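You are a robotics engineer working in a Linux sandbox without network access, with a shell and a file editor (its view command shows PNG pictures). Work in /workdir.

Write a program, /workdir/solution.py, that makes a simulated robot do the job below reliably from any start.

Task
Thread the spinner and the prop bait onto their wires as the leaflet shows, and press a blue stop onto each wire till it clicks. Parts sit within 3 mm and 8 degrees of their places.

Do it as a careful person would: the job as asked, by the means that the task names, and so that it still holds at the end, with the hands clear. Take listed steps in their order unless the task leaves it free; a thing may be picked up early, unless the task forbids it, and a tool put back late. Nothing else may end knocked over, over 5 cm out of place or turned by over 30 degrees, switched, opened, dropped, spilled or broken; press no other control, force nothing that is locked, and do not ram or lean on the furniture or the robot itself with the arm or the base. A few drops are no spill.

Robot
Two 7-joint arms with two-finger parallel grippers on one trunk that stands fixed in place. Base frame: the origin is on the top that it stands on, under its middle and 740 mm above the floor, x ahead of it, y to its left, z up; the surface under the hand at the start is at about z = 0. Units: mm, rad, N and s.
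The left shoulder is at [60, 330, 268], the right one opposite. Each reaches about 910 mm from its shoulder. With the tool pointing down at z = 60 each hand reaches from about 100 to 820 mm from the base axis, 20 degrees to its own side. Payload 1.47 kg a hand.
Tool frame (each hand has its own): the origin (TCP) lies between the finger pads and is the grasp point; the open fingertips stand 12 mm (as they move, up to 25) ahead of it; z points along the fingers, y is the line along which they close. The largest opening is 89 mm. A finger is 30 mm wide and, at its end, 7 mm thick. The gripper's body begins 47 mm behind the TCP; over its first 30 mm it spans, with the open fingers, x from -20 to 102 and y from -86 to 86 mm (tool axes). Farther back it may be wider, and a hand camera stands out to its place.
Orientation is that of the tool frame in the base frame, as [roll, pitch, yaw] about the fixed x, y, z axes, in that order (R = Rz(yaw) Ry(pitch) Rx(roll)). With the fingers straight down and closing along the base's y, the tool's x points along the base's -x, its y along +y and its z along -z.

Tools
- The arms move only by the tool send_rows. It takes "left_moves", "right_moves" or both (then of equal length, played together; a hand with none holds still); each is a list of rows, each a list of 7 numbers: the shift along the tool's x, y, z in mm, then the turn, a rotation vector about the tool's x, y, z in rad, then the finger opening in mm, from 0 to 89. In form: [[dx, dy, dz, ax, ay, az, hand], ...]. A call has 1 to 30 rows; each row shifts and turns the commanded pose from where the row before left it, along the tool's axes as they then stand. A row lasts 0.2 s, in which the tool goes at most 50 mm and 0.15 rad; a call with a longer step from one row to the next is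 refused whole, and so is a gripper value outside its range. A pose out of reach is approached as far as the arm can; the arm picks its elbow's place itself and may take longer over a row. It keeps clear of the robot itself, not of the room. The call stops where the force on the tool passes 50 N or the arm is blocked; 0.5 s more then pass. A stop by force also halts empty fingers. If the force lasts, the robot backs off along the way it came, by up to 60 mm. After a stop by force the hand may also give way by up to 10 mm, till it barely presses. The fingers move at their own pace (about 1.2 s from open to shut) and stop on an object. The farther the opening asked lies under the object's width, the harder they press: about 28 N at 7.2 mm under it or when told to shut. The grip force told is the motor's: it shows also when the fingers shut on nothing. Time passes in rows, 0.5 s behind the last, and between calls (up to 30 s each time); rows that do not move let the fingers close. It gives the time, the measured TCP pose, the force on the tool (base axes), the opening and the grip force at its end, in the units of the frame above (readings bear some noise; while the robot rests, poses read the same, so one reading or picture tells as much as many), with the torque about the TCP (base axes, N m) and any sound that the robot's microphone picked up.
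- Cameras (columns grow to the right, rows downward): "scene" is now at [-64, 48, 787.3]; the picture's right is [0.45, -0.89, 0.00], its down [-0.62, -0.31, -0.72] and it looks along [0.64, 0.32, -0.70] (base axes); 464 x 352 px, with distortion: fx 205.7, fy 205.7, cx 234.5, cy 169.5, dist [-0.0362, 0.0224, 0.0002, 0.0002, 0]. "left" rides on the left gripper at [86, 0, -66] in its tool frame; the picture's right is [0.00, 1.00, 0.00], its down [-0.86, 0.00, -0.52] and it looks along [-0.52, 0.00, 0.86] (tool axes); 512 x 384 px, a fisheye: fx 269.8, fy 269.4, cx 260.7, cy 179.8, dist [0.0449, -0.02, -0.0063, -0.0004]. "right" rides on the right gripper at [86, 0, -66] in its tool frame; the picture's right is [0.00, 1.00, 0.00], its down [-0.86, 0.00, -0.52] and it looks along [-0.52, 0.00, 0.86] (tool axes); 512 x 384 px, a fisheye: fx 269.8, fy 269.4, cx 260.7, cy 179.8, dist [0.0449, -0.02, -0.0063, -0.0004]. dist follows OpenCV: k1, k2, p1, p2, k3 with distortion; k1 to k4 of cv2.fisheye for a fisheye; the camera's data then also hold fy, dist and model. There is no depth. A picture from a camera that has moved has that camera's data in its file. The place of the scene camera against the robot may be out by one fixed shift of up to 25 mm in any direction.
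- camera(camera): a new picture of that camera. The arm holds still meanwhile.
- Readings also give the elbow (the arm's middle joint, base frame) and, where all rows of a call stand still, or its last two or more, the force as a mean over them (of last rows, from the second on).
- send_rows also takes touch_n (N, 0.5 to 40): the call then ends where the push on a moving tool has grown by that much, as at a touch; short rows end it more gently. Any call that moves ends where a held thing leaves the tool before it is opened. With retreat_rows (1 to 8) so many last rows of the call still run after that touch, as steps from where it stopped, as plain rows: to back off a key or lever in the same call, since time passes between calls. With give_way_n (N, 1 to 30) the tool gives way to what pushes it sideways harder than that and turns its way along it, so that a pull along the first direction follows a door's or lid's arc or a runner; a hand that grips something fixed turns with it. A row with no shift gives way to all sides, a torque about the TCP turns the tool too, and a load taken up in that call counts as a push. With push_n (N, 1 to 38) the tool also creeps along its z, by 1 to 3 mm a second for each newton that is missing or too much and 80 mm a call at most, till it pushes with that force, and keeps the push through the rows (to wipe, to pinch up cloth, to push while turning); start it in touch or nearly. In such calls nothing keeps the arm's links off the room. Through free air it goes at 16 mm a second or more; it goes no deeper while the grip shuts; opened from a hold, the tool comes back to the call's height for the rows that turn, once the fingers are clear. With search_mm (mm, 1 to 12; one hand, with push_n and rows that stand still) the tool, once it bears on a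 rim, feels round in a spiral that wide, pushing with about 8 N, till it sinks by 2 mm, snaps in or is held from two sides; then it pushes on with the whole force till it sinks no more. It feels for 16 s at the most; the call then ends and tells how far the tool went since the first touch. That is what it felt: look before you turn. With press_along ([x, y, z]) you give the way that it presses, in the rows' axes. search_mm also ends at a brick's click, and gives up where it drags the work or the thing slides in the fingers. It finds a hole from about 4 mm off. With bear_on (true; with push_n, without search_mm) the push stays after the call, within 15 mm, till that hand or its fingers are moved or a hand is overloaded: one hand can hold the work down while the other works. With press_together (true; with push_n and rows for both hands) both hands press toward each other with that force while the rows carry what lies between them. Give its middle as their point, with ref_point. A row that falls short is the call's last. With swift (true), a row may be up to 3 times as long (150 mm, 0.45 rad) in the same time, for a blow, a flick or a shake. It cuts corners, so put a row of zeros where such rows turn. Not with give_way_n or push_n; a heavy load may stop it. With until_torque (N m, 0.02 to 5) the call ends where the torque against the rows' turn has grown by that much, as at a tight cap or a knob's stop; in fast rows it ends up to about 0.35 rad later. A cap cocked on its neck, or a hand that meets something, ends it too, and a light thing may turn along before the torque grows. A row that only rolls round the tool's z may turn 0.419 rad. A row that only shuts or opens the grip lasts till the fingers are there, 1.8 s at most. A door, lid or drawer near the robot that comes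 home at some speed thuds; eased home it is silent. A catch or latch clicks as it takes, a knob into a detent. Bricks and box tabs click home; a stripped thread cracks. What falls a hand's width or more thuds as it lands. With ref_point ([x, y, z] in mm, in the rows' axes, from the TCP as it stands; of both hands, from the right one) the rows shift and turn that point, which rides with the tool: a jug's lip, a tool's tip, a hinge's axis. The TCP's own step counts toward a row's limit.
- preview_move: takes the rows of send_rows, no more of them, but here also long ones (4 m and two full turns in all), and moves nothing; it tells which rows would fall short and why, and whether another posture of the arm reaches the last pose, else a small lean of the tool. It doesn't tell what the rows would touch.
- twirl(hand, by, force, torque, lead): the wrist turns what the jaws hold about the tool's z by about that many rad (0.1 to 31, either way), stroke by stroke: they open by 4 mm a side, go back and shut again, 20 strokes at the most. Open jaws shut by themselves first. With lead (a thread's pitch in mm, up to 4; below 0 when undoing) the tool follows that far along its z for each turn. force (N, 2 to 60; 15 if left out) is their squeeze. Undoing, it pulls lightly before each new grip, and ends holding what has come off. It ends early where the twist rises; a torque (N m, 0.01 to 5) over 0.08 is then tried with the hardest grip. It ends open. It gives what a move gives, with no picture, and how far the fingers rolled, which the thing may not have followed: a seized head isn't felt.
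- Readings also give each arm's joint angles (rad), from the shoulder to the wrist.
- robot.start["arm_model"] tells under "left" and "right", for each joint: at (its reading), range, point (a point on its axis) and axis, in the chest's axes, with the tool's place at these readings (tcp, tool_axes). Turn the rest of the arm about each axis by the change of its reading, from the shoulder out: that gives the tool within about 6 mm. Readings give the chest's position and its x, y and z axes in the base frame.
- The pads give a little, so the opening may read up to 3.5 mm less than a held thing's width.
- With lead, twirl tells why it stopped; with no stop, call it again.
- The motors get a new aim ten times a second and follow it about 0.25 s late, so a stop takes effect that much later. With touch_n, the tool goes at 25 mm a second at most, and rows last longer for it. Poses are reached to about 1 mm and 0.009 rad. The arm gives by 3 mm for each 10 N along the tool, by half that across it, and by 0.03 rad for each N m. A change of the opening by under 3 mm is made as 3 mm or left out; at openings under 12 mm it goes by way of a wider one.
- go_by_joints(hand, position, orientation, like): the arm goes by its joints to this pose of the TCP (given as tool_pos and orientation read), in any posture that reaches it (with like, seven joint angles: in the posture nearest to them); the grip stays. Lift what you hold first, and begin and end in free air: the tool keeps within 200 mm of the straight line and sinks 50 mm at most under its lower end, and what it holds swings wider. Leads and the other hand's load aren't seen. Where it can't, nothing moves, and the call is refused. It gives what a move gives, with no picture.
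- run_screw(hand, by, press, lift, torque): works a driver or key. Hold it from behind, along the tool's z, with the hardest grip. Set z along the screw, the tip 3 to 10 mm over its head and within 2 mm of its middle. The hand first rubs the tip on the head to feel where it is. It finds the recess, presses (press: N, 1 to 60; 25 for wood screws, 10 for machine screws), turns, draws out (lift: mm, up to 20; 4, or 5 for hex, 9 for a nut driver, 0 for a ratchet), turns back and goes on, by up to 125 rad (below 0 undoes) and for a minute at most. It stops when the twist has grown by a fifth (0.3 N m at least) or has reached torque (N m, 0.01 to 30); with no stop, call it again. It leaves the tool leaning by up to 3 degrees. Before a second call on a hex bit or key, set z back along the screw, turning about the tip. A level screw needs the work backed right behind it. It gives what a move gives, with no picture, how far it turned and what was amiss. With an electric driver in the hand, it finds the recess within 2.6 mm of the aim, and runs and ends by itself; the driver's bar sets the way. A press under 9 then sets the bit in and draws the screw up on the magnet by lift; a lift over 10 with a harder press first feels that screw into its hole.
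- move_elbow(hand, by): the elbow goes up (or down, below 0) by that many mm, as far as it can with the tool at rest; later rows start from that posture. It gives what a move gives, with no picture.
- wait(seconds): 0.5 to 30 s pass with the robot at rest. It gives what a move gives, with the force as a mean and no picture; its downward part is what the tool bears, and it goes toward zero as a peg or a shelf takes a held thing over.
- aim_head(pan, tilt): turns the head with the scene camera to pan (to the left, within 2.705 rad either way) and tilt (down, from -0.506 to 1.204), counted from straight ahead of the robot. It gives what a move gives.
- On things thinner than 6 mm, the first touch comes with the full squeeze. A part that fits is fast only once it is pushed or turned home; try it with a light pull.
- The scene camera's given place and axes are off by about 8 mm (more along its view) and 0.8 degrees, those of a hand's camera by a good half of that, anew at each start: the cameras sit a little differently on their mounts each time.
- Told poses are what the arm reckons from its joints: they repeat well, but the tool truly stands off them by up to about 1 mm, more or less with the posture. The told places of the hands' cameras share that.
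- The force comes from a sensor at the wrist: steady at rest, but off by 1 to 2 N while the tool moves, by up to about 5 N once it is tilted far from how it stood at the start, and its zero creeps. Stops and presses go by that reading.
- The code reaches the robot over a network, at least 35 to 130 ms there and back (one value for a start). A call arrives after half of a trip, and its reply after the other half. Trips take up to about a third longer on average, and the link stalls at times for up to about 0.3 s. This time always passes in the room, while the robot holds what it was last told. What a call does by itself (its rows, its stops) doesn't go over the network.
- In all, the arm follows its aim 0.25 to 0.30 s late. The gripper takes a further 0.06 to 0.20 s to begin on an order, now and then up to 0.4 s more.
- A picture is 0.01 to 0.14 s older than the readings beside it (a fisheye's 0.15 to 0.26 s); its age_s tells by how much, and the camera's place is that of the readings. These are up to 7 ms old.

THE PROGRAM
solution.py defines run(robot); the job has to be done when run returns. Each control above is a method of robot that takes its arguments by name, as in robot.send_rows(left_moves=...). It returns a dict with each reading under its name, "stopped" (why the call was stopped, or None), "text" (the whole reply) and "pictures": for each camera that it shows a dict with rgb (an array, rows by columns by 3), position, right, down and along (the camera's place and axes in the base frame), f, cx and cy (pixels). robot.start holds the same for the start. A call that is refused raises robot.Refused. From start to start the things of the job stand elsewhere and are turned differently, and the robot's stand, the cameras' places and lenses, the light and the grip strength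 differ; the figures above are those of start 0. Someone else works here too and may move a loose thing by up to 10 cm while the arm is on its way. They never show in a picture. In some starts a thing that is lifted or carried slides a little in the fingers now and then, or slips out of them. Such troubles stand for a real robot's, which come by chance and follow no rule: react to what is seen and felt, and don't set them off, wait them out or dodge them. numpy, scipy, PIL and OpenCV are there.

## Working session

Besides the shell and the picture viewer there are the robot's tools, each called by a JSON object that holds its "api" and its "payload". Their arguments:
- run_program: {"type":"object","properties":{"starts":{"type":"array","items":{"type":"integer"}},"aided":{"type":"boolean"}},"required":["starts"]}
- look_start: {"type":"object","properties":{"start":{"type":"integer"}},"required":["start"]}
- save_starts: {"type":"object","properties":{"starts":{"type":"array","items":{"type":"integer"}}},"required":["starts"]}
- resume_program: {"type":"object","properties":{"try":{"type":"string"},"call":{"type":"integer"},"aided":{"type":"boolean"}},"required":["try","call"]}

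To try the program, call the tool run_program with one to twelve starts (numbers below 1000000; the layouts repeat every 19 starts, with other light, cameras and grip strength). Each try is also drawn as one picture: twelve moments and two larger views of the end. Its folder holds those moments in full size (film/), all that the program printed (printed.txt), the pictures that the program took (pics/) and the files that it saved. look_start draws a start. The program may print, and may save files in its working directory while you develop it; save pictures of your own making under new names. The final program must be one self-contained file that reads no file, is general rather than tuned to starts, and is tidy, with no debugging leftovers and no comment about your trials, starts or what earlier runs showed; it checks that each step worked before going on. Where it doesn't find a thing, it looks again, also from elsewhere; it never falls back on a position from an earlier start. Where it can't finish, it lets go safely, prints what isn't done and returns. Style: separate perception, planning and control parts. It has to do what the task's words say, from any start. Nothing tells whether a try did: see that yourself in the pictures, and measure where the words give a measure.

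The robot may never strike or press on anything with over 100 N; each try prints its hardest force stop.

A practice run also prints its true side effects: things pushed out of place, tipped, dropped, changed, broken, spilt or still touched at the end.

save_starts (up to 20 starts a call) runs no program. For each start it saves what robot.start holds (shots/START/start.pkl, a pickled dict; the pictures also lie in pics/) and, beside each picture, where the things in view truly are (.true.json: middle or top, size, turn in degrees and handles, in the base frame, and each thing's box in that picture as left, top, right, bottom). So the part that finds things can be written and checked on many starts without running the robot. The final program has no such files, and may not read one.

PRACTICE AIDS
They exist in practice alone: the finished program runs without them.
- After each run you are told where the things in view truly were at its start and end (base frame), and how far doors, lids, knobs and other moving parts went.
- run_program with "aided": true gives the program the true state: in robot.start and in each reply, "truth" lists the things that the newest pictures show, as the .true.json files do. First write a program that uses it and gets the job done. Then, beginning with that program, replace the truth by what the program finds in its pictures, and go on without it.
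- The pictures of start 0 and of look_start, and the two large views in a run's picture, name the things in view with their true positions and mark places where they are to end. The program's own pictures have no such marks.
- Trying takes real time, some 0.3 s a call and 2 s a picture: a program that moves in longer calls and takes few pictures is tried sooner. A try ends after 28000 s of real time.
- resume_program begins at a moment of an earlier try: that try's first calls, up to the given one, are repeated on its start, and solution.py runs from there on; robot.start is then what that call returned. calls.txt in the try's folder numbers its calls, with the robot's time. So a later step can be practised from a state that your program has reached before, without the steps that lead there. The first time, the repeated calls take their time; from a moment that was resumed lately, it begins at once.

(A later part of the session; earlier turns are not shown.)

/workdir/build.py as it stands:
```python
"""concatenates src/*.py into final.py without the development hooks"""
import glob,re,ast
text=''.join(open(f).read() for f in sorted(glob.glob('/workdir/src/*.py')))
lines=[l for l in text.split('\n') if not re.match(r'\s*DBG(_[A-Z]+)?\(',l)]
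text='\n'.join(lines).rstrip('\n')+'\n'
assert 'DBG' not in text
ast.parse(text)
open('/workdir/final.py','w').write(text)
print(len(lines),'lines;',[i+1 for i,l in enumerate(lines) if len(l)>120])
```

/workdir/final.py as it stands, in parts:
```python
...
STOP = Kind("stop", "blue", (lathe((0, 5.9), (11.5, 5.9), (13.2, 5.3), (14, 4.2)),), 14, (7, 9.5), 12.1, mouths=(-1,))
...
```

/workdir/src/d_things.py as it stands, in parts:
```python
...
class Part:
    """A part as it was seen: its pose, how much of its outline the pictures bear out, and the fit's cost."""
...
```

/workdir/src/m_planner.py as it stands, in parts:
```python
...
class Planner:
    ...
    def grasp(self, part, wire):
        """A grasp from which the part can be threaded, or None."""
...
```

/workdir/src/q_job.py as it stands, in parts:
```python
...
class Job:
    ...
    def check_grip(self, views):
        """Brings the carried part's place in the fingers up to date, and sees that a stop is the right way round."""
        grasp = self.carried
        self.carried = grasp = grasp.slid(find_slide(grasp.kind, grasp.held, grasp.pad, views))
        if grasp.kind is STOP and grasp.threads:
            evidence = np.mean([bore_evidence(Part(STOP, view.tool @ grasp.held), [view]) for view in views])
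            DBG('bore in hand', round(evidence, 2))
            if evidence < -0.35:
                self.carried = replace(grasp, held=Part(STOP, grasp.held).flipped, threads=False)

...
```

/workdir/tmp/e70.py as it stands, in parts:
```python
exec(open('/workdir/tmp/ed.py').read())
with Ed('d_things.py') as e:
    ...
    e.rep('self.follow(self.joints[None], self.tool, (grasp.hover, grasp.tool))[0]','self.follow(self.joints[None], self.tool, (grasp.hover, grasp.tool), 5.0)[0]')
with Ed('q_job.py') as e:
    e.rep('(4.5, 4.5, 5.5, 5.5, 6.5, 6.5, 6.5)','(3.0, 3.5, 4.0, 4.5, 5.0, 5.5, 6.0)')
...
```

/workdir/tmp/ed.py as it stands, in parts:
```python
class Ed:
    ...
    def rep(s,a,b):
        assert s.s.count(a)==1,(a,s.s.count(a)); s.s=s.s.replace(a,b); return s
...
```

View /workdir/tmp/a.png

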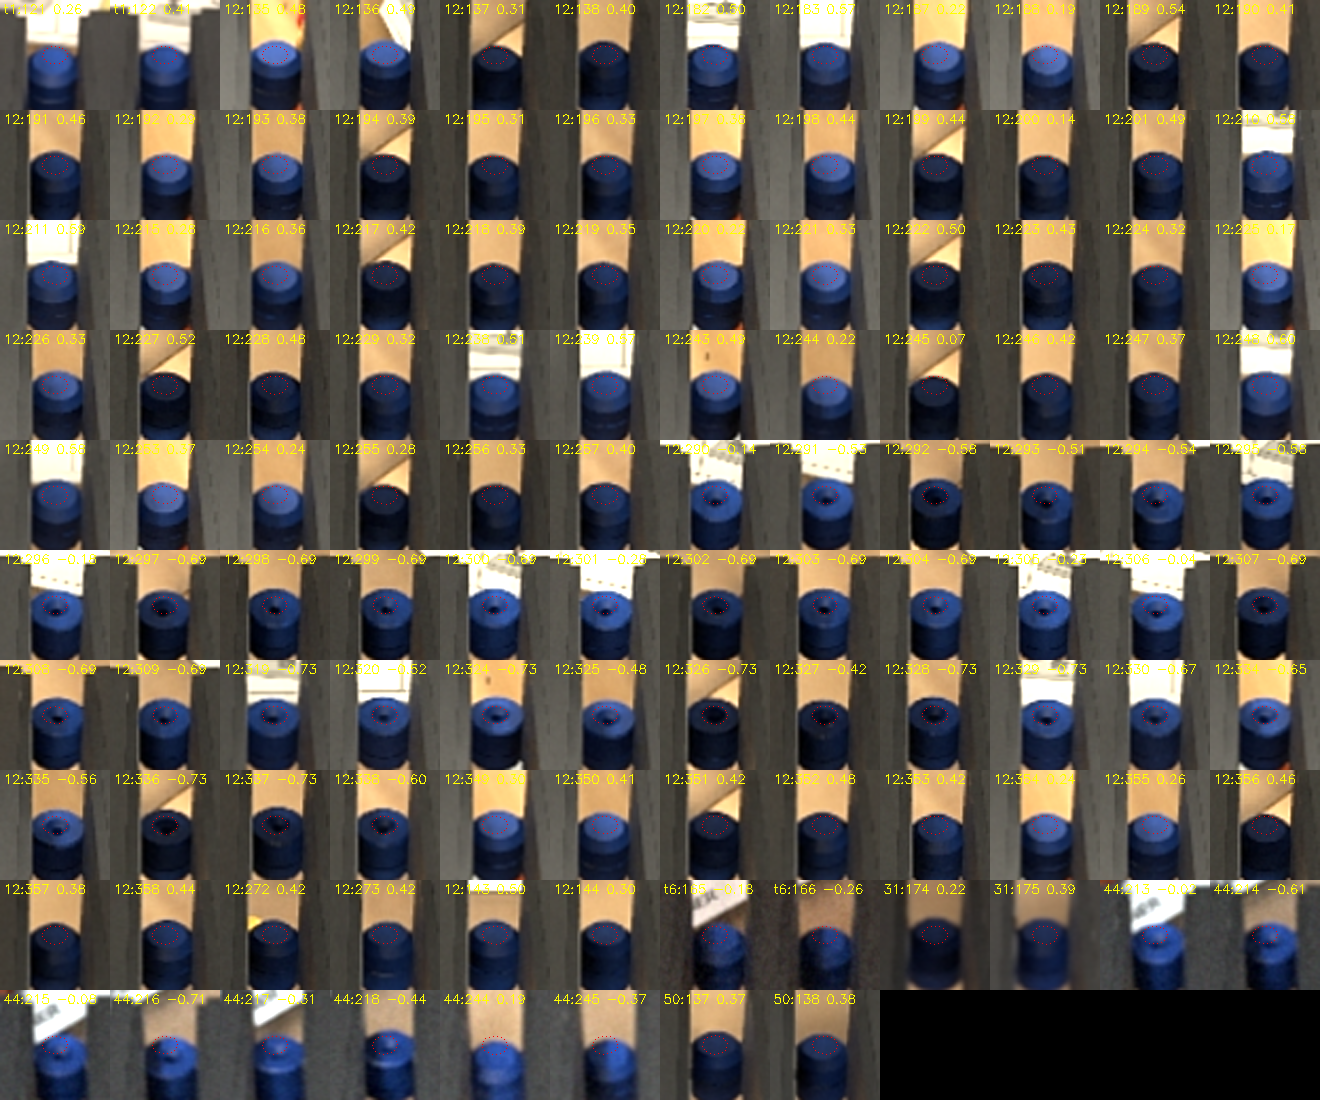

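```bash
cd /workdir; python - <<'E'
exec(open('/workdir/tmp/ed.py').read())
with Ed('q_job.py') as e:
    e.rep("if grasp.kind is STOP and grasp.threads:","if grasp.kind is STOP and grasp.threads and not Part(STOP, grasp.tool @ grasp.held).upright:")
    e.rep("if evidence < -0.35:","if evidence < -0.28:")
    e.rep('"""Brings the carried part\'s place in the fingers up to date, and sees that a stop is the right way round."""','"""Updates the carried part\'s place in the fingers, and checks the way round of a stop that was taken lying."""')
E
grep -n "def check_grip" -A10 src/q_job.py; python build.py; cat src/p_arm.py src/a_geometry.py
```

```text
308:    def check_grip(self, views):
309-        """Updates the carried part's place in the fingers, and checks the way round of a stop that was taken lying."""
310-        grasp = self.carried
311-        self.carried = grasp = grasp.slid(find_slide(grasp.kind, grasp.held, grasp.pad, views))
312-        if grasp.kind is STOP and grasp.threads and not Part(STOP, grasp.tool @ grasp.held).upright:
313-            evidence = np.mean([bore_evidence(Part(STOP, view.tool @ grasp.held), [view]) for view in views])
314-            DBG('bore in hand', round(evidence, 2))
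315-            if evidence < -0.28:
316-                self.carried = replace(grasp, held=Part(STOP, grasp.held).flipped, threads=False)
317-
318-    def let_go(self):
2905 lines; [310, 718, 960, 961, 962, 971, 975, 1154, 1405, 1486, 1562, 1655, 2079, 2167, 2185, 2277]


# ======================================================================================
# Control
# ======================================================================================

class Slipped(Exception):
    """The part has left the fingers."""


class Unfinished(Exception):
    """A step that cannot be done."""


def reading_pose(reading, hand):
    return Pose(np.array(reading[hand + "_tool_pos"], float),
                Rotation.from_euler("xyz", reading[hand + "_orientation"]).as_matrix())


class Arm:
    """One arm with its gripper and camera. It keeps track of the commanded pose, on which all rows build."""

    def __init__(self, robot, hand):
        self.robot, self.hand, self.reading = robot, hand, robot.start
        chest = Pose(np.array(self.reading["chest position"]), np.array(self.reading["chest axes"]).T)
        self.kinematics = Kinematics(self.reading["arm_model"][hand], chest)
        self.eye = Eye()
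        self.aim = self.pose
        self.asked_opening = min(89.0, self.opening)
        self.held_width = None
        self.clicked = False

    @property
    def pose(self):
        return reading_pose(self.reading, self.hand)

    @property
    def joints(self):
        return np.array(self.reading[self.hand + "_joint angles"])

    @property
    def force(self):
        return np.array(self.reading[self.hand + "_force"])

    @property
    def opening(self):
        return float(self.reading[self.hand + "_opening"])

    def _note(self, reading):
        self.reading = reading
        self.clicked |= any(word in str(reading.get("heard")) for word in ("click", "snap"))
        DBG('heard', reading["heard"]) if reading.get("heard") else 0
        if self.held_width and (self.opening < min(self.held_width - 4.5, 7.0) or "left the tool" in str(reading["stopped"])):
            DBG('SLIPPED', self.opening, self.pose.p, reading["stopped"])
            self.held_width, self.aim = None, self.pose
            raise Slipped("the part slipped out of the fingers")

    def move(self, *goals, step=45.0, opening=None, rest=0, **guard):
        """Goes through the goals along straight lines, then rests for so many rows. True if it got there."""
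        if opening is not None:
            self.asked_opening = float(np.clip(opening, 0, 89))
        rows, last = [], self.aim
        for pose in in_steps((self.aim, *goals), step, 0.13):
            change, last = last.inverse() @ pose, pose
            rows.append([float(x) for x in (*change.p, *rotvec_of(change.R), self.asked_opening)])
        rows += [[0.0] * 6 + [self.asked_opening]] * rest
        for first in range(0, len(rows), 30):
            self._note(self.robot.send_rows(**{self.hand + "_moves": rows[first:first + 30]}, **guard))
            if self.reading["stopped"] or "out of reach" in self.reading["text"]:
                DBG('STOPPED', self.reading["stopped"]) if not guard else 0
                self.aim = self.pose
                return False
        distance, angle = self.pose.gap(last)
        gave_way = "give_way_n" in guard or (distance > 6 and norm(self.force) < 3)
        self.aim = Pose(self.pose.p, last.R) if gave_way else last
        DBG('short', round(distance, 1), round(angle, 2)) if (distance > 3 or angle > 0.04) else 0
        return distance < (7 if "give_way_n" in guard else 5) and angle < 0.04

    def shift(self, by, **how):
        return self.move(self.aim.shifted(by), **how)

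    def place(self, goal, step=10.0):
        """Moves, and then makes up for what the fingertips fall short."""
        self.move(goal, step=step, rest=2)
        for _ in range(2):
            pose = self.pose
            miss = goal.apply(PAD_POINT) - pose.apply(PAD_POINT)
            if (norm(miss) < 0.55 and goal.gap(pose)[1] < 0.012) or norm(miss) > 6:
                break
            self.move(goal @ pose.inverse() @ self.aim, rest=2)
        return self.pose.gap(goal)[0] < 2

    def grip(self, opening):
        self.held_width = None
        self.move(self.aim, opening=opening)

    def hold(self, least, most):
        """Shuts the fingers. True if they stop on something of such a width; from then on its loss is noticed."""
        self.grip(0)
        if least < self.opening < most:
            self.held_width = self.opening
        return self.held_width is not None

    def swing(self, goal, posture):
        """Goes by the joints. True if it got there."""
        try:
            self._note(self.robot.go_by_joints(
                hand=self.hand, position=[float(x) for x in goal.p], like=[float(x) for x in posture],
                orientation=roll_pitch_yaw(goal.R)))
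        except self.robot.Refused:
            DBG('refused', goal.p, posture, self.joints)
            return False
        distance, angle = self.pose.gap(goal)
        self.aim = self.pose if self.reading["stopped"] else goal
        DBG('swing off', distance, angle, posture, self.joints) if distance > 4 or np.abs(posture - self.joints).max() > 0.4 else 0
        return distance < 8 and angle < 0.06

    def look(self):
        """A view from where the arm rests."""
        picture = self.robot.camera(camera=self.hand)["pictures"][self.hand]
        view = View(picture, self.pose, self.opening, self.eye)
        DBG_VIEW(view)
        return view
"""Threads a spinner and a prop bait onto the two wires of their holder and caps both wires.

The file has five parts: geometry, the models of the parts, perception, planning and control.
Lengths are in mm, angles in rad, forces in N; places are in the robot's base frame.
"""
import copy
import itertools
import math
from dataclasses import dataclass, field, replace
from functools import cached_property

import cv2
import numpy as np
from scipy import ndimage
from scipy.optimize import least_squares
from scipy.spatial import ConvexHull, Delaunay, cKDTree
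from scipy.spatial.transform import Rotation

# ======================================================================================
# Geometry
# ======================================================================================

UP = np.array([0.0, 0.0, 1.0])


def unit(v):
    v = np.asarray(v, float)
    return v / np.maximum(np.linalg.norm(v, axis=-1, keepdims=True), 1e-12)


def norm(v):
    return float(np.linalg.norm(v))


def wrap(angle, period=2 * math.pi):
    return (angle + period / 2) % period - period / 2


def heading(azimuth):
    return np.array([math.cos(azimuth), math.sin(azimuth), 0.0])


def azimuth_of(v):
    return math.atan2(v[1], v[0])


def angle_between(a, b):
    return math.acos(float(np.clip(unit(a) @ unit(b), -1, 1)))


def turn(rotvec):
    return cv2.Rodrigues(np.asarray(rotvec, float))[0]


def rotvec_of(matrix):
    return Rotation.from_matrix(matrix).as_rotvec()


def roll_pitch_yaw(R):
    yaw = math.atan2(R[1, 0], R[0, 0])
    rest = turn(-yaw * UP) @ R
    return [math.atan2(-rest[1, 2], rest[1, 1]), math.atan2(-rest[2, 0], rest[0, 0]), yaw]


def turn_onto(a, b):
    """The least turn that takes direction a to direction b."""
    axis = np.cross(a, b)
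    if norm(axis) < 1e-9:
        return np.eye(3) if np.dot(a, b) > 0 else turn(frame_along(a)[:, 0] * math.pi)
    return turn(unit(axis) * angle_between(a, b))


def frame_along(z, hint=(1.0, 0.0, 0.0)):
    """Axes whose third is z and whose first lies as near to the hint as it can."""
    z = unit(z)
    x = np.asarray(hint, float) - z * (z @ hint)
    if norm(x) < 1e-3:
        x = np.cross(z, [0.0, 1.0, 0.0]) if abs(z[1]) < 0.9 else np.cross(z, UP)
    x = unit(x)
    return np.column_stack([x, np.cross(z, x), z])


def tool_axes(azimuth, lean):
    """Tool axes with level jaws, the fingers leaning toward the azimuth and the camera on that side."""
    h = heading(azimuth)
    z = h * math.sin(lean) - UP * math.cos(lean)
    x = h * math.cos(lean) + UP * math.sin(lean)
    return np.column_stack([x, np.cross(z, x), z])


@dataclass(frozen=True)
class Pose:
    p: np.ndarray
    R: np.ndarray

    def __matmul__(self, other):
        return Pose(self.p + self.R @ other.p, self.R @ other.R)

    def inverse(self):
        return Pose(-self.R.T @ self.p, self.R.T)

    def apply(self, points):
        return np.asarray(points) @ self.R.T + self.p

    def local(self, points):
        return (np.asarray(points) - self.p) @ self.R

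    def shifted(self, by):
        return Pose(self.p + by, self.R)

    def toward(self, other, share):
        return Pose(self.p + (other.p - self.p) * share,
                    self.R @ turn(rotvec_of(self.R.T @ other.R) * share))

    def gap(self, other):
        """Distance and angle to another pose."""
        return norm(other.p - self.p), norm(rotvec_of(self.R.T @ other.R))


def in_steps(poses, distance, angle):
    """Poses along straight lines through these, the first left out, no farther apart than so much."""
    for a, b in zip(poses, poses[1:]):
        count = max(1, *np.ceil(np.divide(a.gap(b), (distance, angle))).astype(int))
        yield from (a.toward(b, (i + 1) / count) for i in range(count))
```

```bash
cd /workdir; cat src/b_camera.py src/c_hand.py src/d_zfixtures.py src/g_plan.py src/k_kinematics.py src/l_space.py
```

```text
@dataclass(frozen=True)
class Lens:
    """OpenCV's fisheye model."""
    focal: np.ndarray
    centre: np.ndarray
    dist: np.ndarray

    def _radius(self, theta):
        t2 = theta * theta
        k = self.dist
        return theta * (1 + t2 * (k[0] + t2 * (k[1] + t2 * (k[2] + t2 * k[3]))))

    def project(self, points):
        off_axis = np.maximum(np.hypot(points[..., 0], points[..., 1]), 1e-9)
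        theta = np.arctan2(off_axis, points[..., 2])
        radius = self._radius(np.minimum(theta, 1.25)) + 3 * np.maximum(theta - 1.25, 0)
        return points[..., :2] * (radius / off_axis)[..., None] * self.focal + self.centre

    def rays(self, pixels):
        xy = (np.asarray(pixels, float) - self.centre) / self.focal
        radius = np.maximum(np.linalg.norm(xy, axis=-1), 1e-9)
        theta = np.linspace(0, 1.25, 800)
        theta = np.interp(radius, self._radius(theta), theta)
        return np.concatenate([xy * (np.sin(theta) / radius)[..., None], np.cos(theta)[..., None]], -1)

# ======================================================================================
# Models of the hand and of the things
# ======================================================================================

CAMERA_PITCH = 0.544
CAMERA_MOUNT = Pose(np.array([86.7, 0.0, -66.65]),
                    turn([0.0, -CAMERA_PITCH, 0.0]) @ turn([0.0, 0.0, math.pi / 2]))
PAD_HALF_WIDTH = 15.0


def tip_reach(opening):
    """How far the fingertips stand ahead of the TCP: they ride on 55 mm links."""
    return math.sqrt(55.0 ** 2 - (opening / 2 - 9.6) ** 2) - 30.0


def finger_boxes(opening):
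    """Both fingers with their links, as (low corner, high corner) in the tool frame."""
    y, tip = opening / 2, tip_reach(opening)
    side = [((-15, y, tip - 40), (15, y + 7, tip - 0.7)),
            ((-9, y, tip - 40), (9, y + 14, tip - 11)),
            ((-13, y, tip - 58), (13, y + 30, tip - 38)),
            ((-13, 0, -75), (13, min(y + 53, 86), tip - 56))]
    mirrored = [((lo[0], -hi[1], lo[2]), (hi[0], -lo[1], hi[2])) for lo, hi in side]
    return np.array(side + mirrored, float)


def finger_outline(opening):
    """Points on the fingers' outline as the hand's camera sees it, and the outline's directions there."""
    y, tip = opening / 2, tip_reach(opening)
    lines = [((10, y, tip - 1.7), (-11, y, tip - 1.7), 8), ((-15, y, tip - 4), (-15, y, tip - 30), 8),
             ((15, y + 6, tip - 2.3), (15, y + 3, tip - 2.3), 3), ((15, y + 7, tip - 9), (15, y + 7, tip - 2), 4)]
    if opening < 60:
        lines.append(((7, y + 14, tip - 27), (7, y + 14, tip - 20), 4))
    points, directions = [], []
    for side, (a, b, count) in itertools.product((1, -1), lines):
        a, b = np.multiply(a, [1, side, 1]), np.multiply(b, [1, side, 1])
        points.append(np.linspace(a, b, count))
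        directions.append(np.tile(unit(b - a) * side, (count, 1)))
    return np.vstack(points), np.vstack(directions)


PALM_BOXES = np.array([((-22, -56, -77), (22, 56, -47)),
                       ((-38, -56, -185), (40, 56, -77)),
                       ((-58, -24, -119), (-30, 24, -78)),
                       ((40, -8, -125), (80, 8, -85)),
                       ((70, -18, -102), (112, 18, -62))], float)


def box_corners(boxes):
    pick = np.array(list(itertools.product((0, 1), repeat=3)))
    return boxes[:, pick, np.arange(3)]


def box_distance(points, boxes):
    """Each point's signed distance from the nearest box."""
    out = np.abs(points[..., None, :] - boxes.mean(1)) - (boxes[:, 1] - boxes[:, 0]) / 2
    return (np.linalg.norm(np.maximum(out, 0), axis=-1) + np.minimum(out.max(-1), 0)).min(-1)


def grid_points(xs, ys, zs):
    return np.stack(np.meshgrid(xs, ys, zs), -1).reshape(-1, 3).astype(float)


def slab_points(half_length, half_width, top, cell=2.5):
    return grid_points(np.linspace(-half_length, half_length, int(2 * half_length / cell) + 1),
                       np.linspace(-half_width, half_width, int(2 * half_width / cell) + 1), [top])


@dataclass(frozen=True)
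class Wire:
    name: str
    offset: float       # along the holder
    tip: float


SPINNER, PROP_BAIT = WIRES = Wire("spinner", -50, 162), Wire("prop bait", 50, 176)
STEPS = ((PROPELLER, PROP_BAIT), (SKIRT, SPINNER), (WHITE_BEAD, PROP_BAIT), (BULLET, SPINNER), (BODY, PROP_BAIT),
         (RED_BEAD, SPINNER), (RED_BEAD, PROP_BAIT), (BLADE, SPINNER), (HEAD, PROP_BAIT), (WHITE_BEAD, SPINNER),
         (PROPELLER, PROP_BAIT), (STOP, SPINNER), (STOP, PROP_BAIT))
STOP_DEPTH = 7.0        # how far a stop reaches down over its wire's tip


@dataclass(frozen=True)
class Holder:
    """The wires' plate. Its x runs from the spinner's wire to the prop bait's; the labels lie toward -y."""
    pose: Pose
    HALF = (90.0, 40.0)
    TOP = 14.0
    SEAT = 40.0

    @property
    def yaw(self):
        return azimuth_of(self.pose.R[:, 0])

    def on_wire(self, wire, z):
        return self.pose.apply([wire.offset, 0.0, 0.0]) + np.multiply.outer(z, UP)

    def covers(self, places, margin=0.0):
        return (np.abs(self.pose.local(places)[..., :2]) < np.add(self.HALF, margin)).all(-1)

    def plate(self, margin, z=TOP):
        """The corners of the plate's outline at this height."""
        corners = np.array([(1, 1), (-1, 1), (-1, -1), (1, -1)]) * np.add(self.HALF, margin)
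        return self.pose.apply(np.column_stack([corners, np.full(4, z)]))

    @property
    def fittings(self):
        """Convex shapes round the clamps, the wires and the labels."""
        shapes = (grid_points((-13, 13), (-11, 11), (self.TOP, 31)), lathe((30, 6.5), (self.SEAT + 1, 6.5)),
                  grid_points((-22, 22), (-33, -24), [self.TOP]))
        return [self.pose.apply(shape + [wire.offset, 0, 0]) for wire in WIRES for shape in shapes]

    def wire_points(self, wire):
        return self.on_wire(wire, np.arange(self.SEAT - 10, wire.tip + 1, 2.0))

    @property
    def points(self):
        clamps = [slab_points(13, 10, z) + [wire.offset, 0, 0] for wire in WIRES for z in (22, 30)]
        return self.pose.apply(np.vstack([slab_points(*self.HALF, self.TOP)] + clamps))


@dataclass(frozen=True)
class Board:
    """A parts board, x along its length. Each pin is listed as x, y and the greatest height of its boss."""
    pose: Pose
    pins: tuple
    HALF = (125.0, 62.5)
    TOP = 12.0
    PIN_LENGTH = 8.0
    PATTERNS = (((-95, 30, 5), (-95, -30, 5), (-33, 12, 22), (30.5, 30, 5), (30.5, -30, 5), (94, 30, 5), (94, -30, 5)),
                ((-95, 30, 5), (-95, -30, 5), (93, 30, 5), (93, -30, 5), (-29, 0, 8), (32, 0, 8)))

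    def covers(self, places, margin=0.0):
        return (np.abs(self.pose.local(places)[..., :2]) < np.add(self.HALF, margin)).all(-1)

    def pin_places(self, z):
        return self.pose.apply(np.array([(x, y, z) for x, y, _ in self.pins], float))

    def bosses_under(self, place):
        """The heights of the bosses within a part's reach of this place."""
        near = np.linalg.norm(self.pin_places(0)[:, :2] - place[:2], axis=1) < 6
        return [boss for (_, _, boss), is_near in zip(self.pins, near) if is_near]

    @property
    def points(self):
        pins = [lathe(*[(self.TOP + z, 4.0 if z <= boss else 0.8) for z in np.arange(1, boss + self.PIN_LENGTH + 1, 2)],
                      around=8) + [x, y, 0] for x, y, boss in self.pins]
        return self.pose.apply(np.vstack([slab_points(*self.HALF, self.TOP)] + pins))


@dataclass(frozen=True)
class OtherBoard:
    """A board of another job, full of brass spacers that could pass for parts of this one."""
    pose: Pose
    HALF = (114.0, 51.0)

    def covers(self, places):
        return (np.abs(self.pose.local(places)[..., :2]) < self.HALF).all(-1)

    @property
    def points(self):
        x, y = self.HALF
        return self.pose.apply(np.vstack([slab_points(x, y, Board.TOP)] + [
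            slab_points(x - 12, y - 14, z, 5.0) for z in (28, 45, 62)]))


@dataclass(frozen=True)
class Leaflet:
    """The standing leaflet. The origin is the middle of its front edge, and y leads in under it."""
    pose: Pose
    HALF_WIDTH = 210.0
    DEPTH = 195.0
    RIDGE = (141.0, 265.0)

    @property
    def faces(self):
        w, (depth, height) = self.HALF_WIDTH + 4, self.RIDGE
        slopes = [[(-w, y, 0), (w, y, 0), (w, depth, height), (-w, depth, height)] for y in (-3, self.DEPTH)]
        return [self.pose.apply(np.array(corners, float)) for corners in slopes + [
            [(-w, -3, 0), (w, -3, 0), (w, self.DEPTH, 0), (-w, self.DEPTH, 0)]]]

    @property
    def points(self):
        x, share, _ = grid_points(np.arange(-self.HALF_WIDTH, self.HALF_WIDTH + 1, 4), np.linspace(0, 1, 76), [0]).T
        return self.pose.apply(np.column_stack([x, share * self.RIDGE[0], share * self.RIDGE[1]]))


@dataclass
class Scene:
    """All that is known to be on the bench."""
    holder: Holder
    boards: list
    other_board: OtherBoard
    leaflet: Leaflet
    clutter: np.ndarray                             # points on things that have no part in the job
    footprints: np.ndarray = None
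    loose: list = field(default_factory=list)       # parts that wait to be threaded
    decoys: list = field(default_factory=list)      # what passed for parts from afar, but not from close by
    stacks: dict = field(default_factory=lambda: {wire: [] for wire in WIRES})      # parts in the holder's frame

    def ground(self, places):
        return np.max([top.TOP * top.covers(places) for top in self.boards + [self.holder]], 0)

    def wall_room(self, places):
        """How far places lie in front of the leaflet's back, behind which the bench ends at a wall."""
        return Leaflet.DEPTH - self.leaflet.pose.local(places)[:, 1] if self.leaflet else np.full(len(places), np.inf)

    def may_hold_parts(self, place):
        """Not so on the other job's board or beyond it."""
        if self.other_board is None:
            return True
        other = self.other_board.pose.p
        return not self.other_board.covers(place) and (place - other) @ unit(other - self.holder.pose.p) < 60

    def stack_top(self, wire):
        return Holder.SEAT + sum(part.kind.height for part in self.stacks[wire])

    def seat(self, kind, wire):
        """The height at which the foot of the wire's next part comes to rest."""
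        return wire.tip - STOP_DEPTH if kind is STOP else self.stack_top(wire)

    def caught_on(self, part):
        """The wire on which a part hangs, short of its seat; or None."""
        return next((wire for wire in WIRES if part.pose.p[2] > self.stack_top(wire) + 5
                     and cKDTree(part.skin).query(self.holder.wire_points(wire))[0].min() < 3), None)

    def seated(self, kind, wire, yaw):
        return Part(kind, kind.seated_at(self.holder.on_wire(wire, self.seat(kind, wire)), yaw))

    def stack(self, wire, part):
        self.stacks[wire].append(replace(part, pose=self.holder.pose.inverse() @ part.pose))

    def mark_out(self):
        """Notes where the job's things stand, for there the bench is sure to be."""
        self.footprints = np.vstack([thing.points for thing in self.boards + [self.holder]]
                                    + [part.skin for part in self.loose])

    def well_on_bench(self, places):
        middle = (self.footprints.min(0) + self.footprints.max(0)) / 2
        return Delaunay((middle + 0.85 * (self.footprints - middle))[:, :2]).find_simplex(places[:, :2]) >= 0

    def threaded(self, wires=WIRES):
        return [replace(part, pose=self.holder.pose @ part.pose) for wire in wires for part in self.stacks[wire]]

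    def obstacles(self, but=None):
        """Points on everything but one part."""
        things = [self.holder, self.leaflet, self.other_board] + self.boards
        points = [thing.points for thing in things if thing] + [self.clutter]
        points += [self.holder.wire_points(wire) for wire in WIRES]
        points += [part.skin for part in self.loose if part is not but]
        points += [self.holder.pose.apply(part.skin) for wire in WIRES for part in self.stacks[wire] if part is not but]
        return np.vstack(points)


def flat_pose(place, yaw):
    return Pose(np.array([place[0], place[1], 0.0]), turn(UP * yaw))


def rim_boxes(half_length, half_width, inner, outer):
    """Four boxes that frame a rectangle, from so far outside its edge to so far."""
    a, b = half_length, half_width
    return [(-a, a, b + inner, b + outer), (-a, a, -b - outer, -b - inner),
            (a + inner, a + outer, -b, b), (-a - outer, -a - inner, -b, b)]


class Plan:
    """The bench seen from straight above, put together from views, on a square grid."""

    def __init__(self, views, centre, half_size, cell):
        self.views, self.cell = views, cell
        ticks = np.arange(-half_size, half_size + cell / 2, cell)
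        self.places = np.stack(np.meshgrid(ticks + centre[0], ticks + centre[1]), -1)

    def layer(self, image_of, z):
        """The mean, over the views that show it, of some map of theirs at the level z."""
        points = np.dstack([self.places, np.full(self.places.shape[:2], z)])
        total, weight = 0.0, 1e-3
        for view in self.views:
            pixels = view.project(points)
            steepness = unit(view.camera.p - points)[..., 2]
            share = (sample(view.clear, pixels) > 0.9) * ramp(steepness, 0.45, 0.9)
            total, weight = total + share * sample(image_of(view).astype(np.float32), pixels), weight + share
        return (total / weight).astype(np.float32)

    def _stencil(self, terms, yaw):
        reach = max(math.hypot(max(abs(box[0]), abs(box[1])), max(abs(box[2]), abs(box[3])))
                    for _, boxes in terms for box in boxes)
        ticks = np.arange(-math.ceil(reach / self.cell), math.ceil(reach / self.cell) + 1) * self.cell
        x, y = np.moveaxis(np.stack(np.meshgrid(ticks, ticks), -1) @ turn(UP * yaw)[:2, :2], -1, 0)
        stencil = np.zeros(x.shape, np.float32)
        for weight, boxes in terms:
            inside = np.any([(x >= a) & (x < b) & (y >= c) & (y < d) for a, b, c, d in boxes], 0)
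            stencil += weight * inside / inside.sum()
        return stencil

    def placements(self, pattern, yaws, count=1, apart=0.0):
        """The best places of a pattern as (score, pose). It lists layers, each with weighted sets of boxes."""
        best, best_yaw = np.full(self.places.shape[:2], -np.inf), np.zeros(self.places.shape[:2])
        for yaw in yaws:
            score = sum(cv2.filter2D(layer, -1, self._stencil(terms, yaw), borderType=cv2.BORDER_CONSTANT)
                        for layer, terms in pattern)
            best_yaw[score > best] = yaw
            best = np.maximum(best, score)
        found = []
        for _ in range(count):
            cell = np.unravel_index(np.argmax(best), best.shape)
            pose = flat_pose(self.places[cell], best_yaw[cell])
            found.append((float(best[cell]), pose))
            local = np.abs((self.places - pose.p[:2]) @ pose.R[:2, :2])
            best[(local < apart).all(-1)] = -np.inf
        return found


# ======================================================================================
# Planning
# ======================================================================================

class Kinematics:
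    """One arm's chain, worked on many postures at once."""

    def __init__(self, model, chest):
        self.at = np.array(model["at"])
        self.low, self.high = np.array(model["range"]).T
        self.points = chest.apply(model["point"])
        self.axes = unit(np.array(model["axis"]) @ chest.R.T)
        axes = Rotation.from_matrix(np.array(model["tool_axes"]).T).as_matrix()
        self.tool = chest @ Pose(np.array(model["tcp"]), axes)
        self.shoulder = self.points[0]
        self._skew = np.array([np.cross(np.eye(3), a) for a in self.axes])

    def chain(self, q):
        """Joint points (n, 7, 3), joint axes (n, 7, 3), tool places (n, 3) and tool axes (n, 3, 3)."""
        change = np.atleast_2d(q) - self.at
        R, t = np.tile(np.eye(3), (len(change), 1, 1)), np.zeros((len(change), 3))
        points, axes = [], []
        for i, K in enumerate(self._skew):
            points.append(R @ self.points[i] + t)
            axes.append(R @ self.axes[i])
            a = change[:, i, None, None]
            R = R @ (np.eye(3) + np.sin(a) * K + (1 - np.cos(a)) * (K @ K))
            t = points[-1] - R @ self.points[i]
        return np.stack(points, 1), np.stack(axes, 1), R @ self.tool.p + t, R @ self.tool.R

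    def pose(self, q):
        _, _, p, R = self.chain(q)
        return Pose(p[0], R[0])

    def may_reach(self, tool, spare=0.0):
        """A quick test that rules out poses for which the arm is too short."""
        return norm(tool.p - 247 * tool.R[:, 2] - self.shoulder) < 722 + spare

    def jacobian(self, points, axes, p):
        return np.concatenate([np.cross(axes, p[:, None] - points) / 300, axes], 2).transpose(0, 2, 1)

    def solve(self, p, R, q, rounds=40, margin=0.06):
        """Postures near q for the tool poses (p, R), and which of them get there."""
        q = np.array(np.atleast_2d(q), float)
        p, R = np.broadcast_to(p, (len(q), 3)), np.broadcast_to(R, (len(q), 3, 3))
        done = np.zeros(len(q), bool)
        for _ in range(rounds):
            live = np.flatnonzero(~done)
            if not len(live):
                break
            points, axes, tool_p, tool_R = self.chain(q[live])
            error = np.hstack([(p[live] - tool_p) / 300, rotvec_of(R[live] @ tool_R.transpose(0, 2, 1))])
            size = np.linalg.norm(error, axis=1)
            done[live] = size < 1e-3
            J = self.jacobian(points, axes, tool_p)
            damping = (1e-4 + 0.05 * size * size)[:, None, None] * np.eye(6)
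            step = (J.transpose(0, 2, 1) @ np.linalg.solve(J @ J.transpose(0, 2, 1) + damping, error[..., None]))[..., 0]
            step *= np.minimum(1, 0.5 / np.maximum(np.abs(step).max(1), 1e-9))[:, None]
            q[live] = np.clip(q[live] + step, self.low + margin, self.high - margin)
        return q, done

    def track(self, q, start, goal):
        """The postures in which a straight move ends, and how much faster than the tool a joint goes on the way.

        That pace is infinite where the arm falls short or a joint comes near its end.
        """
        pace, before = np.zeros(len(q)), start
        for pose in in_steps((start, goal), 35, 0.14):
            previous, (q, done) = q, self.solve(pose.p, pose.R, q, 12, 0.0)
            done &= ((q > self.low + 0.08) & (q < self.high - 0.08)).all(1)
            distance, angle = before.gap(pose)
            rate = np.abs(q - previous).max(1) / max(0.05, math.hypot(distance / 300, angle))
            pace, before = np.maximum(pace, np.where(done, rate, np.inf)), pose
        return q, pace

    def dexterity(self, q):
        """The Jacobian's least singular value: near 0 the arm cannot move some way."""
        points, axes, p, _ = self.chain(q)
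        return np.linalg.svd(self.jacobian(points, axes, p), compute_uv=False)[:, -1]

    def seeds(self, place):
        """Postures to start a search from: the elbow up and swung to either side, the wrist in its several ways."""
        azimuth = azimuth_of(place - self.shoulder)
        wrists = ((0, 0.5, 0), (0, -0.6, 0), (1.5, 0.8, -1.5), (-1.5, 0.8, 1.5),
                  (0, 0.8, 2.5), (0, 0.8, -2.5), (1.5, 0.8, 1.5), (-1.5, 0.8, -1.5))
        return np.array([(swing - azimuth, 0.3, -swing, 2.0, *wrist)
                         for swing in (-1.0, -0.5, 0.0, 0.5, 1.0) for wrist in wrists])


def segment_distance(points, a, b):
    """Distances (n, m) of m points from n segments."""
    ab = (b - a)[:, None]
    ap = points[None] - a[:, None]
    along = np.clip((ap * ab).sum(-1) / np.maximum((ab * ab).sum(-1), 1e-9), 0, 1)
    return np.linalg.norm(ap - along[..., None] * ab, axis=-1)


class Space:
    """What stands on the bench, as points on its surfaces, and the room that is left for the arm."""

    PALM_MARGIN = 4.0

    def __init__(self, kinematics, scene, but):
        self.kinematics, self.wall_room = kinematics, scene.wall_room
        self.points = points = scene.obstacles(but)
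        self.tree = cKDTree(points)
        self.coarse = self._thinned(points, 5.0)
        self.tall = self._thinned(points[points[:, 2] > 45], 12.0)

    @staticmethod
    def _thinned(points, cell):
        points = points[np.argsort(-points[:, 2])]
        return points[np.unique(np.floor(points / cell), axis=0, return_index=True)[1]]

    def finger_room(self, tool, opening):
        near = self.points[self.tree.query_ball_point(tool.apply([0, 0, -10]), 45 + opening / 2 + 20)]
        if not len(near):
            return 20.0
        return float(min(20.0, box_distance(tool.local(near), finger_boxes(opening)).min()))

    def palm_room(self, tool, opening):
        boxes = np.concatenate([PALM_BOXES, finger_boxes(opening)[[3, 7]]])
        corners = tool.apply(box_corners(boxes).reshape(-1, 3))
        room = min(corners[:, 2].min(), self.wall_room(np.vstack([corners, tool.apply([0, 0, 40])])).min())
        local = tool.local(self.coarse)
        near = local[(np.abs(local - [25, 0, -110]) < [110, 110, 105]).all(1)]
        if len(near):
            room = min(room, box_distance(near, boxes).min())
        return float(min(20.0, room - self.PALM_MARGIN))

    def hand_room(self, tool, opening):
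        return min(self.finger_room(tool, opening), self.palm_room(tool, opening))

    def load_room(self, points):
        return float(min(20.0, points[:, 2].min(), self.tree.query(points, distance_upper_bound=20)[0].min()))

    def arm_room(self, q):
        """For each posture, how far the links from the shoulder to the flange stay from everything."""
        points, axes, p, R = self.kinematics.chain(q)
        shoulder, elbow, wrist = points[:, 1], points[:, 3], points[:, 5]
        back, side = axes[:, 4], axes[:, 5]
        forearm, fork = wrist + 320 * back, wrist + 160 * back
        bow, housing = wrist + 70 * back + 52 * side, wrist + 54 * side
        head, flange = p - 250 * R[:, :, 2], p - 195 * R[:, :, 2]
        links = [(shoulder, elbow, 75), (elbow, forearm, 62), (forearm, fork, 48), (fork, wrist, 43), (fork, bow, 43),
                 (bow, housing, 43), (wrist - 16 * side, housing, 45), (wrist, head, 46), (wrist, flange, 42),
                 (head, flange, 43)]
        room = np.full(len(p), np.inf)
        for a, b, radius in links:
            room = np.minimum(room, np.min([a[:, 2] - 20, b[:, 2] - 20, self.wall_room(a), self.wall_room(b)], 0) - radius)
            if len(self.tall) and min(a[:, 2].min(), b[:, 2].min()) < self.tall[:, 2].max() + radius + 40:
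                room = np.minimum(room, segment_distance(self.tall, a, b).min(1) - radius)
        return np.minimum(room, 40.0)
```

```bash
cd /workdir; awk 'length>120{print FILENAME":"FNR": "$0}' src/*.py | grep -v "DBG"; cat > tmp/lint.py <<'E'
import ast,re,collections
t=open('/workdir/final.py').read(); tree=ast.parse(t)
uses=collections.Counter()
for n in ast.walk(tree):
    if isinstance(n,ast.Name) and isinstance(n.ctx,ast.Load): uses[n.id]+=1
    if isinstance(n,ast.Attribute) and isinstance(n.ctx,ast.Load): uses[n.attr]+=1
    if isinstance(n,ast.keyword) and n.arg: uses['kw:'+n.arg]+=1
for n in ast.walk(tree):
    if isinstance(n,(ast.FunctionDef,ast.ClassDef)) and not uses[n.name] and not n.name.startswith('__'): print('unused def',n.name,n.lineno)
    if isinstance(n,ast.Attribute) and isinstance(n.ctx,ast.Store) and not uses[n.attr]: print('unused attr',n.attr,n.lineno)
    if isinstance(n,(ast.Module,ast.ClassDef)):
        for s in n.body:
            if isinstance(s,(ast.Assign,ast.AnnAssign)):
                for x in ast.walk(s):
                    if isinstance(x,ast.Name) and isinstance(x.ctx,ast.Store) and not uses[x.id] and x.id!='_': print('unused global',x.id,x.lineno)
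            if isinstance(s,(ast.Import,ast.ImportFrom)):
                for a in s.names:
                    if not uses[a.asname or a.name]: print('unused import',a.name)
    if isinstance(n,ast.FunctionDef):
        ld={x.id for x in ast.walk(n) if isinstance(x,ast.Name) and isinstance(x.ctx,ast.Load)}
        for x in ast.walk(n):
            if isinstance(x,ast.Name) and isinstance(x.ctx,ast.Store) and x.id not in ld and x.id!='_': print('unused local',n.name,x.id,x.lineno)
        for a in n.args.args:
            if a.arg not in ld and a.arg!='self': print('unused arg',n.name,a.arg)
E
python tmp/lint.py; sed -n 55,150p final.py | head -0; cat tmp/ed.py
```

```text
src/d_things.py:102:             (lathe((0, 5.5), (8, 8.3), (19, 11.2), (30, 12.5), (42, 12.5), (47, 11.6), (48, 10.3)),), 48, (32, 38), 24.2)
src/e_view.py:163:             sheen = cv2.GaussianBlur(weights * self.light, (0, 0), blur) / (cv2.GaussianBlur(weights, (0, 0), blur) + 1e-6)
src/f_fit.py:219:         change = spread * chance.normal(size=(keep, brood, 6)) * [0.7, 0.7, 0.7, 0.08, 0.04, 0.04] * (np.arange(brood) > 0)[:, None]
src/f_fit.py:220:         turned = axes[best, None] @ Rotation.from_rotvec(change[..., 3:].reshape(-1, 3)).as_matrix().reshape(keep, brood, 3, 3)
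src/f_fit.py:221:         places = (places[best, None] + change[..., :3] + (axes[best, None] - turned) @ kind.colour_centre).reshape(-1, 3)
src/f_fit.py:230:     on, inside, outside = (rim_strength(kind, pose.p[None], pose.R[None], views, aside=aside)[0] for aside in (0, -4, 4))
src/f_fit.py:234:     return kind.usual_match * float(np.mean(on - (inside + outside) / 2) + 0.5 * weakest + 0.45 * min(colour, 0.7) - 0.2)
src/h_find.py:120:         holder, mount, support = adjust(traces, holder, eye.mount, [6, 6, 6, 12, 12, 12] if finger_views else [1e-3] * 6)
src/h_find.py:374:             if belief(fit, scene) > LEAST_BELIEF and all(bears_out(patch, fit) for patch in patches if patch.view is sight[-1][0]):
src/h_find.py:457:     """Whether the part's colour fills its outline and, as grey things may lie behind a grey part, edges run along it."""
src/k_kinematics.py:59:             step = (J.transpose(0, 2, 1) @ np.linalg.solve(J @ J.transpose(0, 2, 1) + damping, error[..., None]))[..., 0]
src/l_space.py:63:             room = np.minimum(room, np.min([a[:, 2] - 20, b[:, 2] - 20, self.wall_room(a), self.wall_room(b)], 0) - radius)
src/m_planner.py:421:             options.append((bool(holder.covers(behind, 24) or (leaflet and leaflet.pose.local(behind)[1] > -24)), side, pose))
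src/m_planner.py:509:         """The pose in which the shut fingertips, backed round the wire from a wing's point, clear it so far; or None."""
src/m_planner.py:527:             clear = min(box_distance(arc[0].shifted(z * UP).local(part.skin), finger_boxes(0)).min() for z in (6, 12, 20))
src/p_arm.py:53:         if self.held_width and (self.opening < min(self.held_width - 4.5, 7.0) or "left the tool" in str(reading["stopped"])):
unused global KINDS 318
unused def inverted 346
class Ed:
    def __init__(s,p): s.p='/workdir/src/'+p if '/' not in p else p; s.s=open(s.p).read()
    def rep(s,a,b):
        assert s.s.count(a)==1,(a,s.s.count(a)); s.s=s.s.replace(a,b); return s
    def between(s,a,b,new):
        assert s.s.count(a)==1,(a,s.s.count(a)); i=s.s.index(a); j=s.s.index(b,i); s.s=s.s[:i]+new+s.s[j:]; return s
    def __enter__(s): return s
    def __exit__(s,t,*a):
        if t is None: open(s.p,'w').write(s.s)
```

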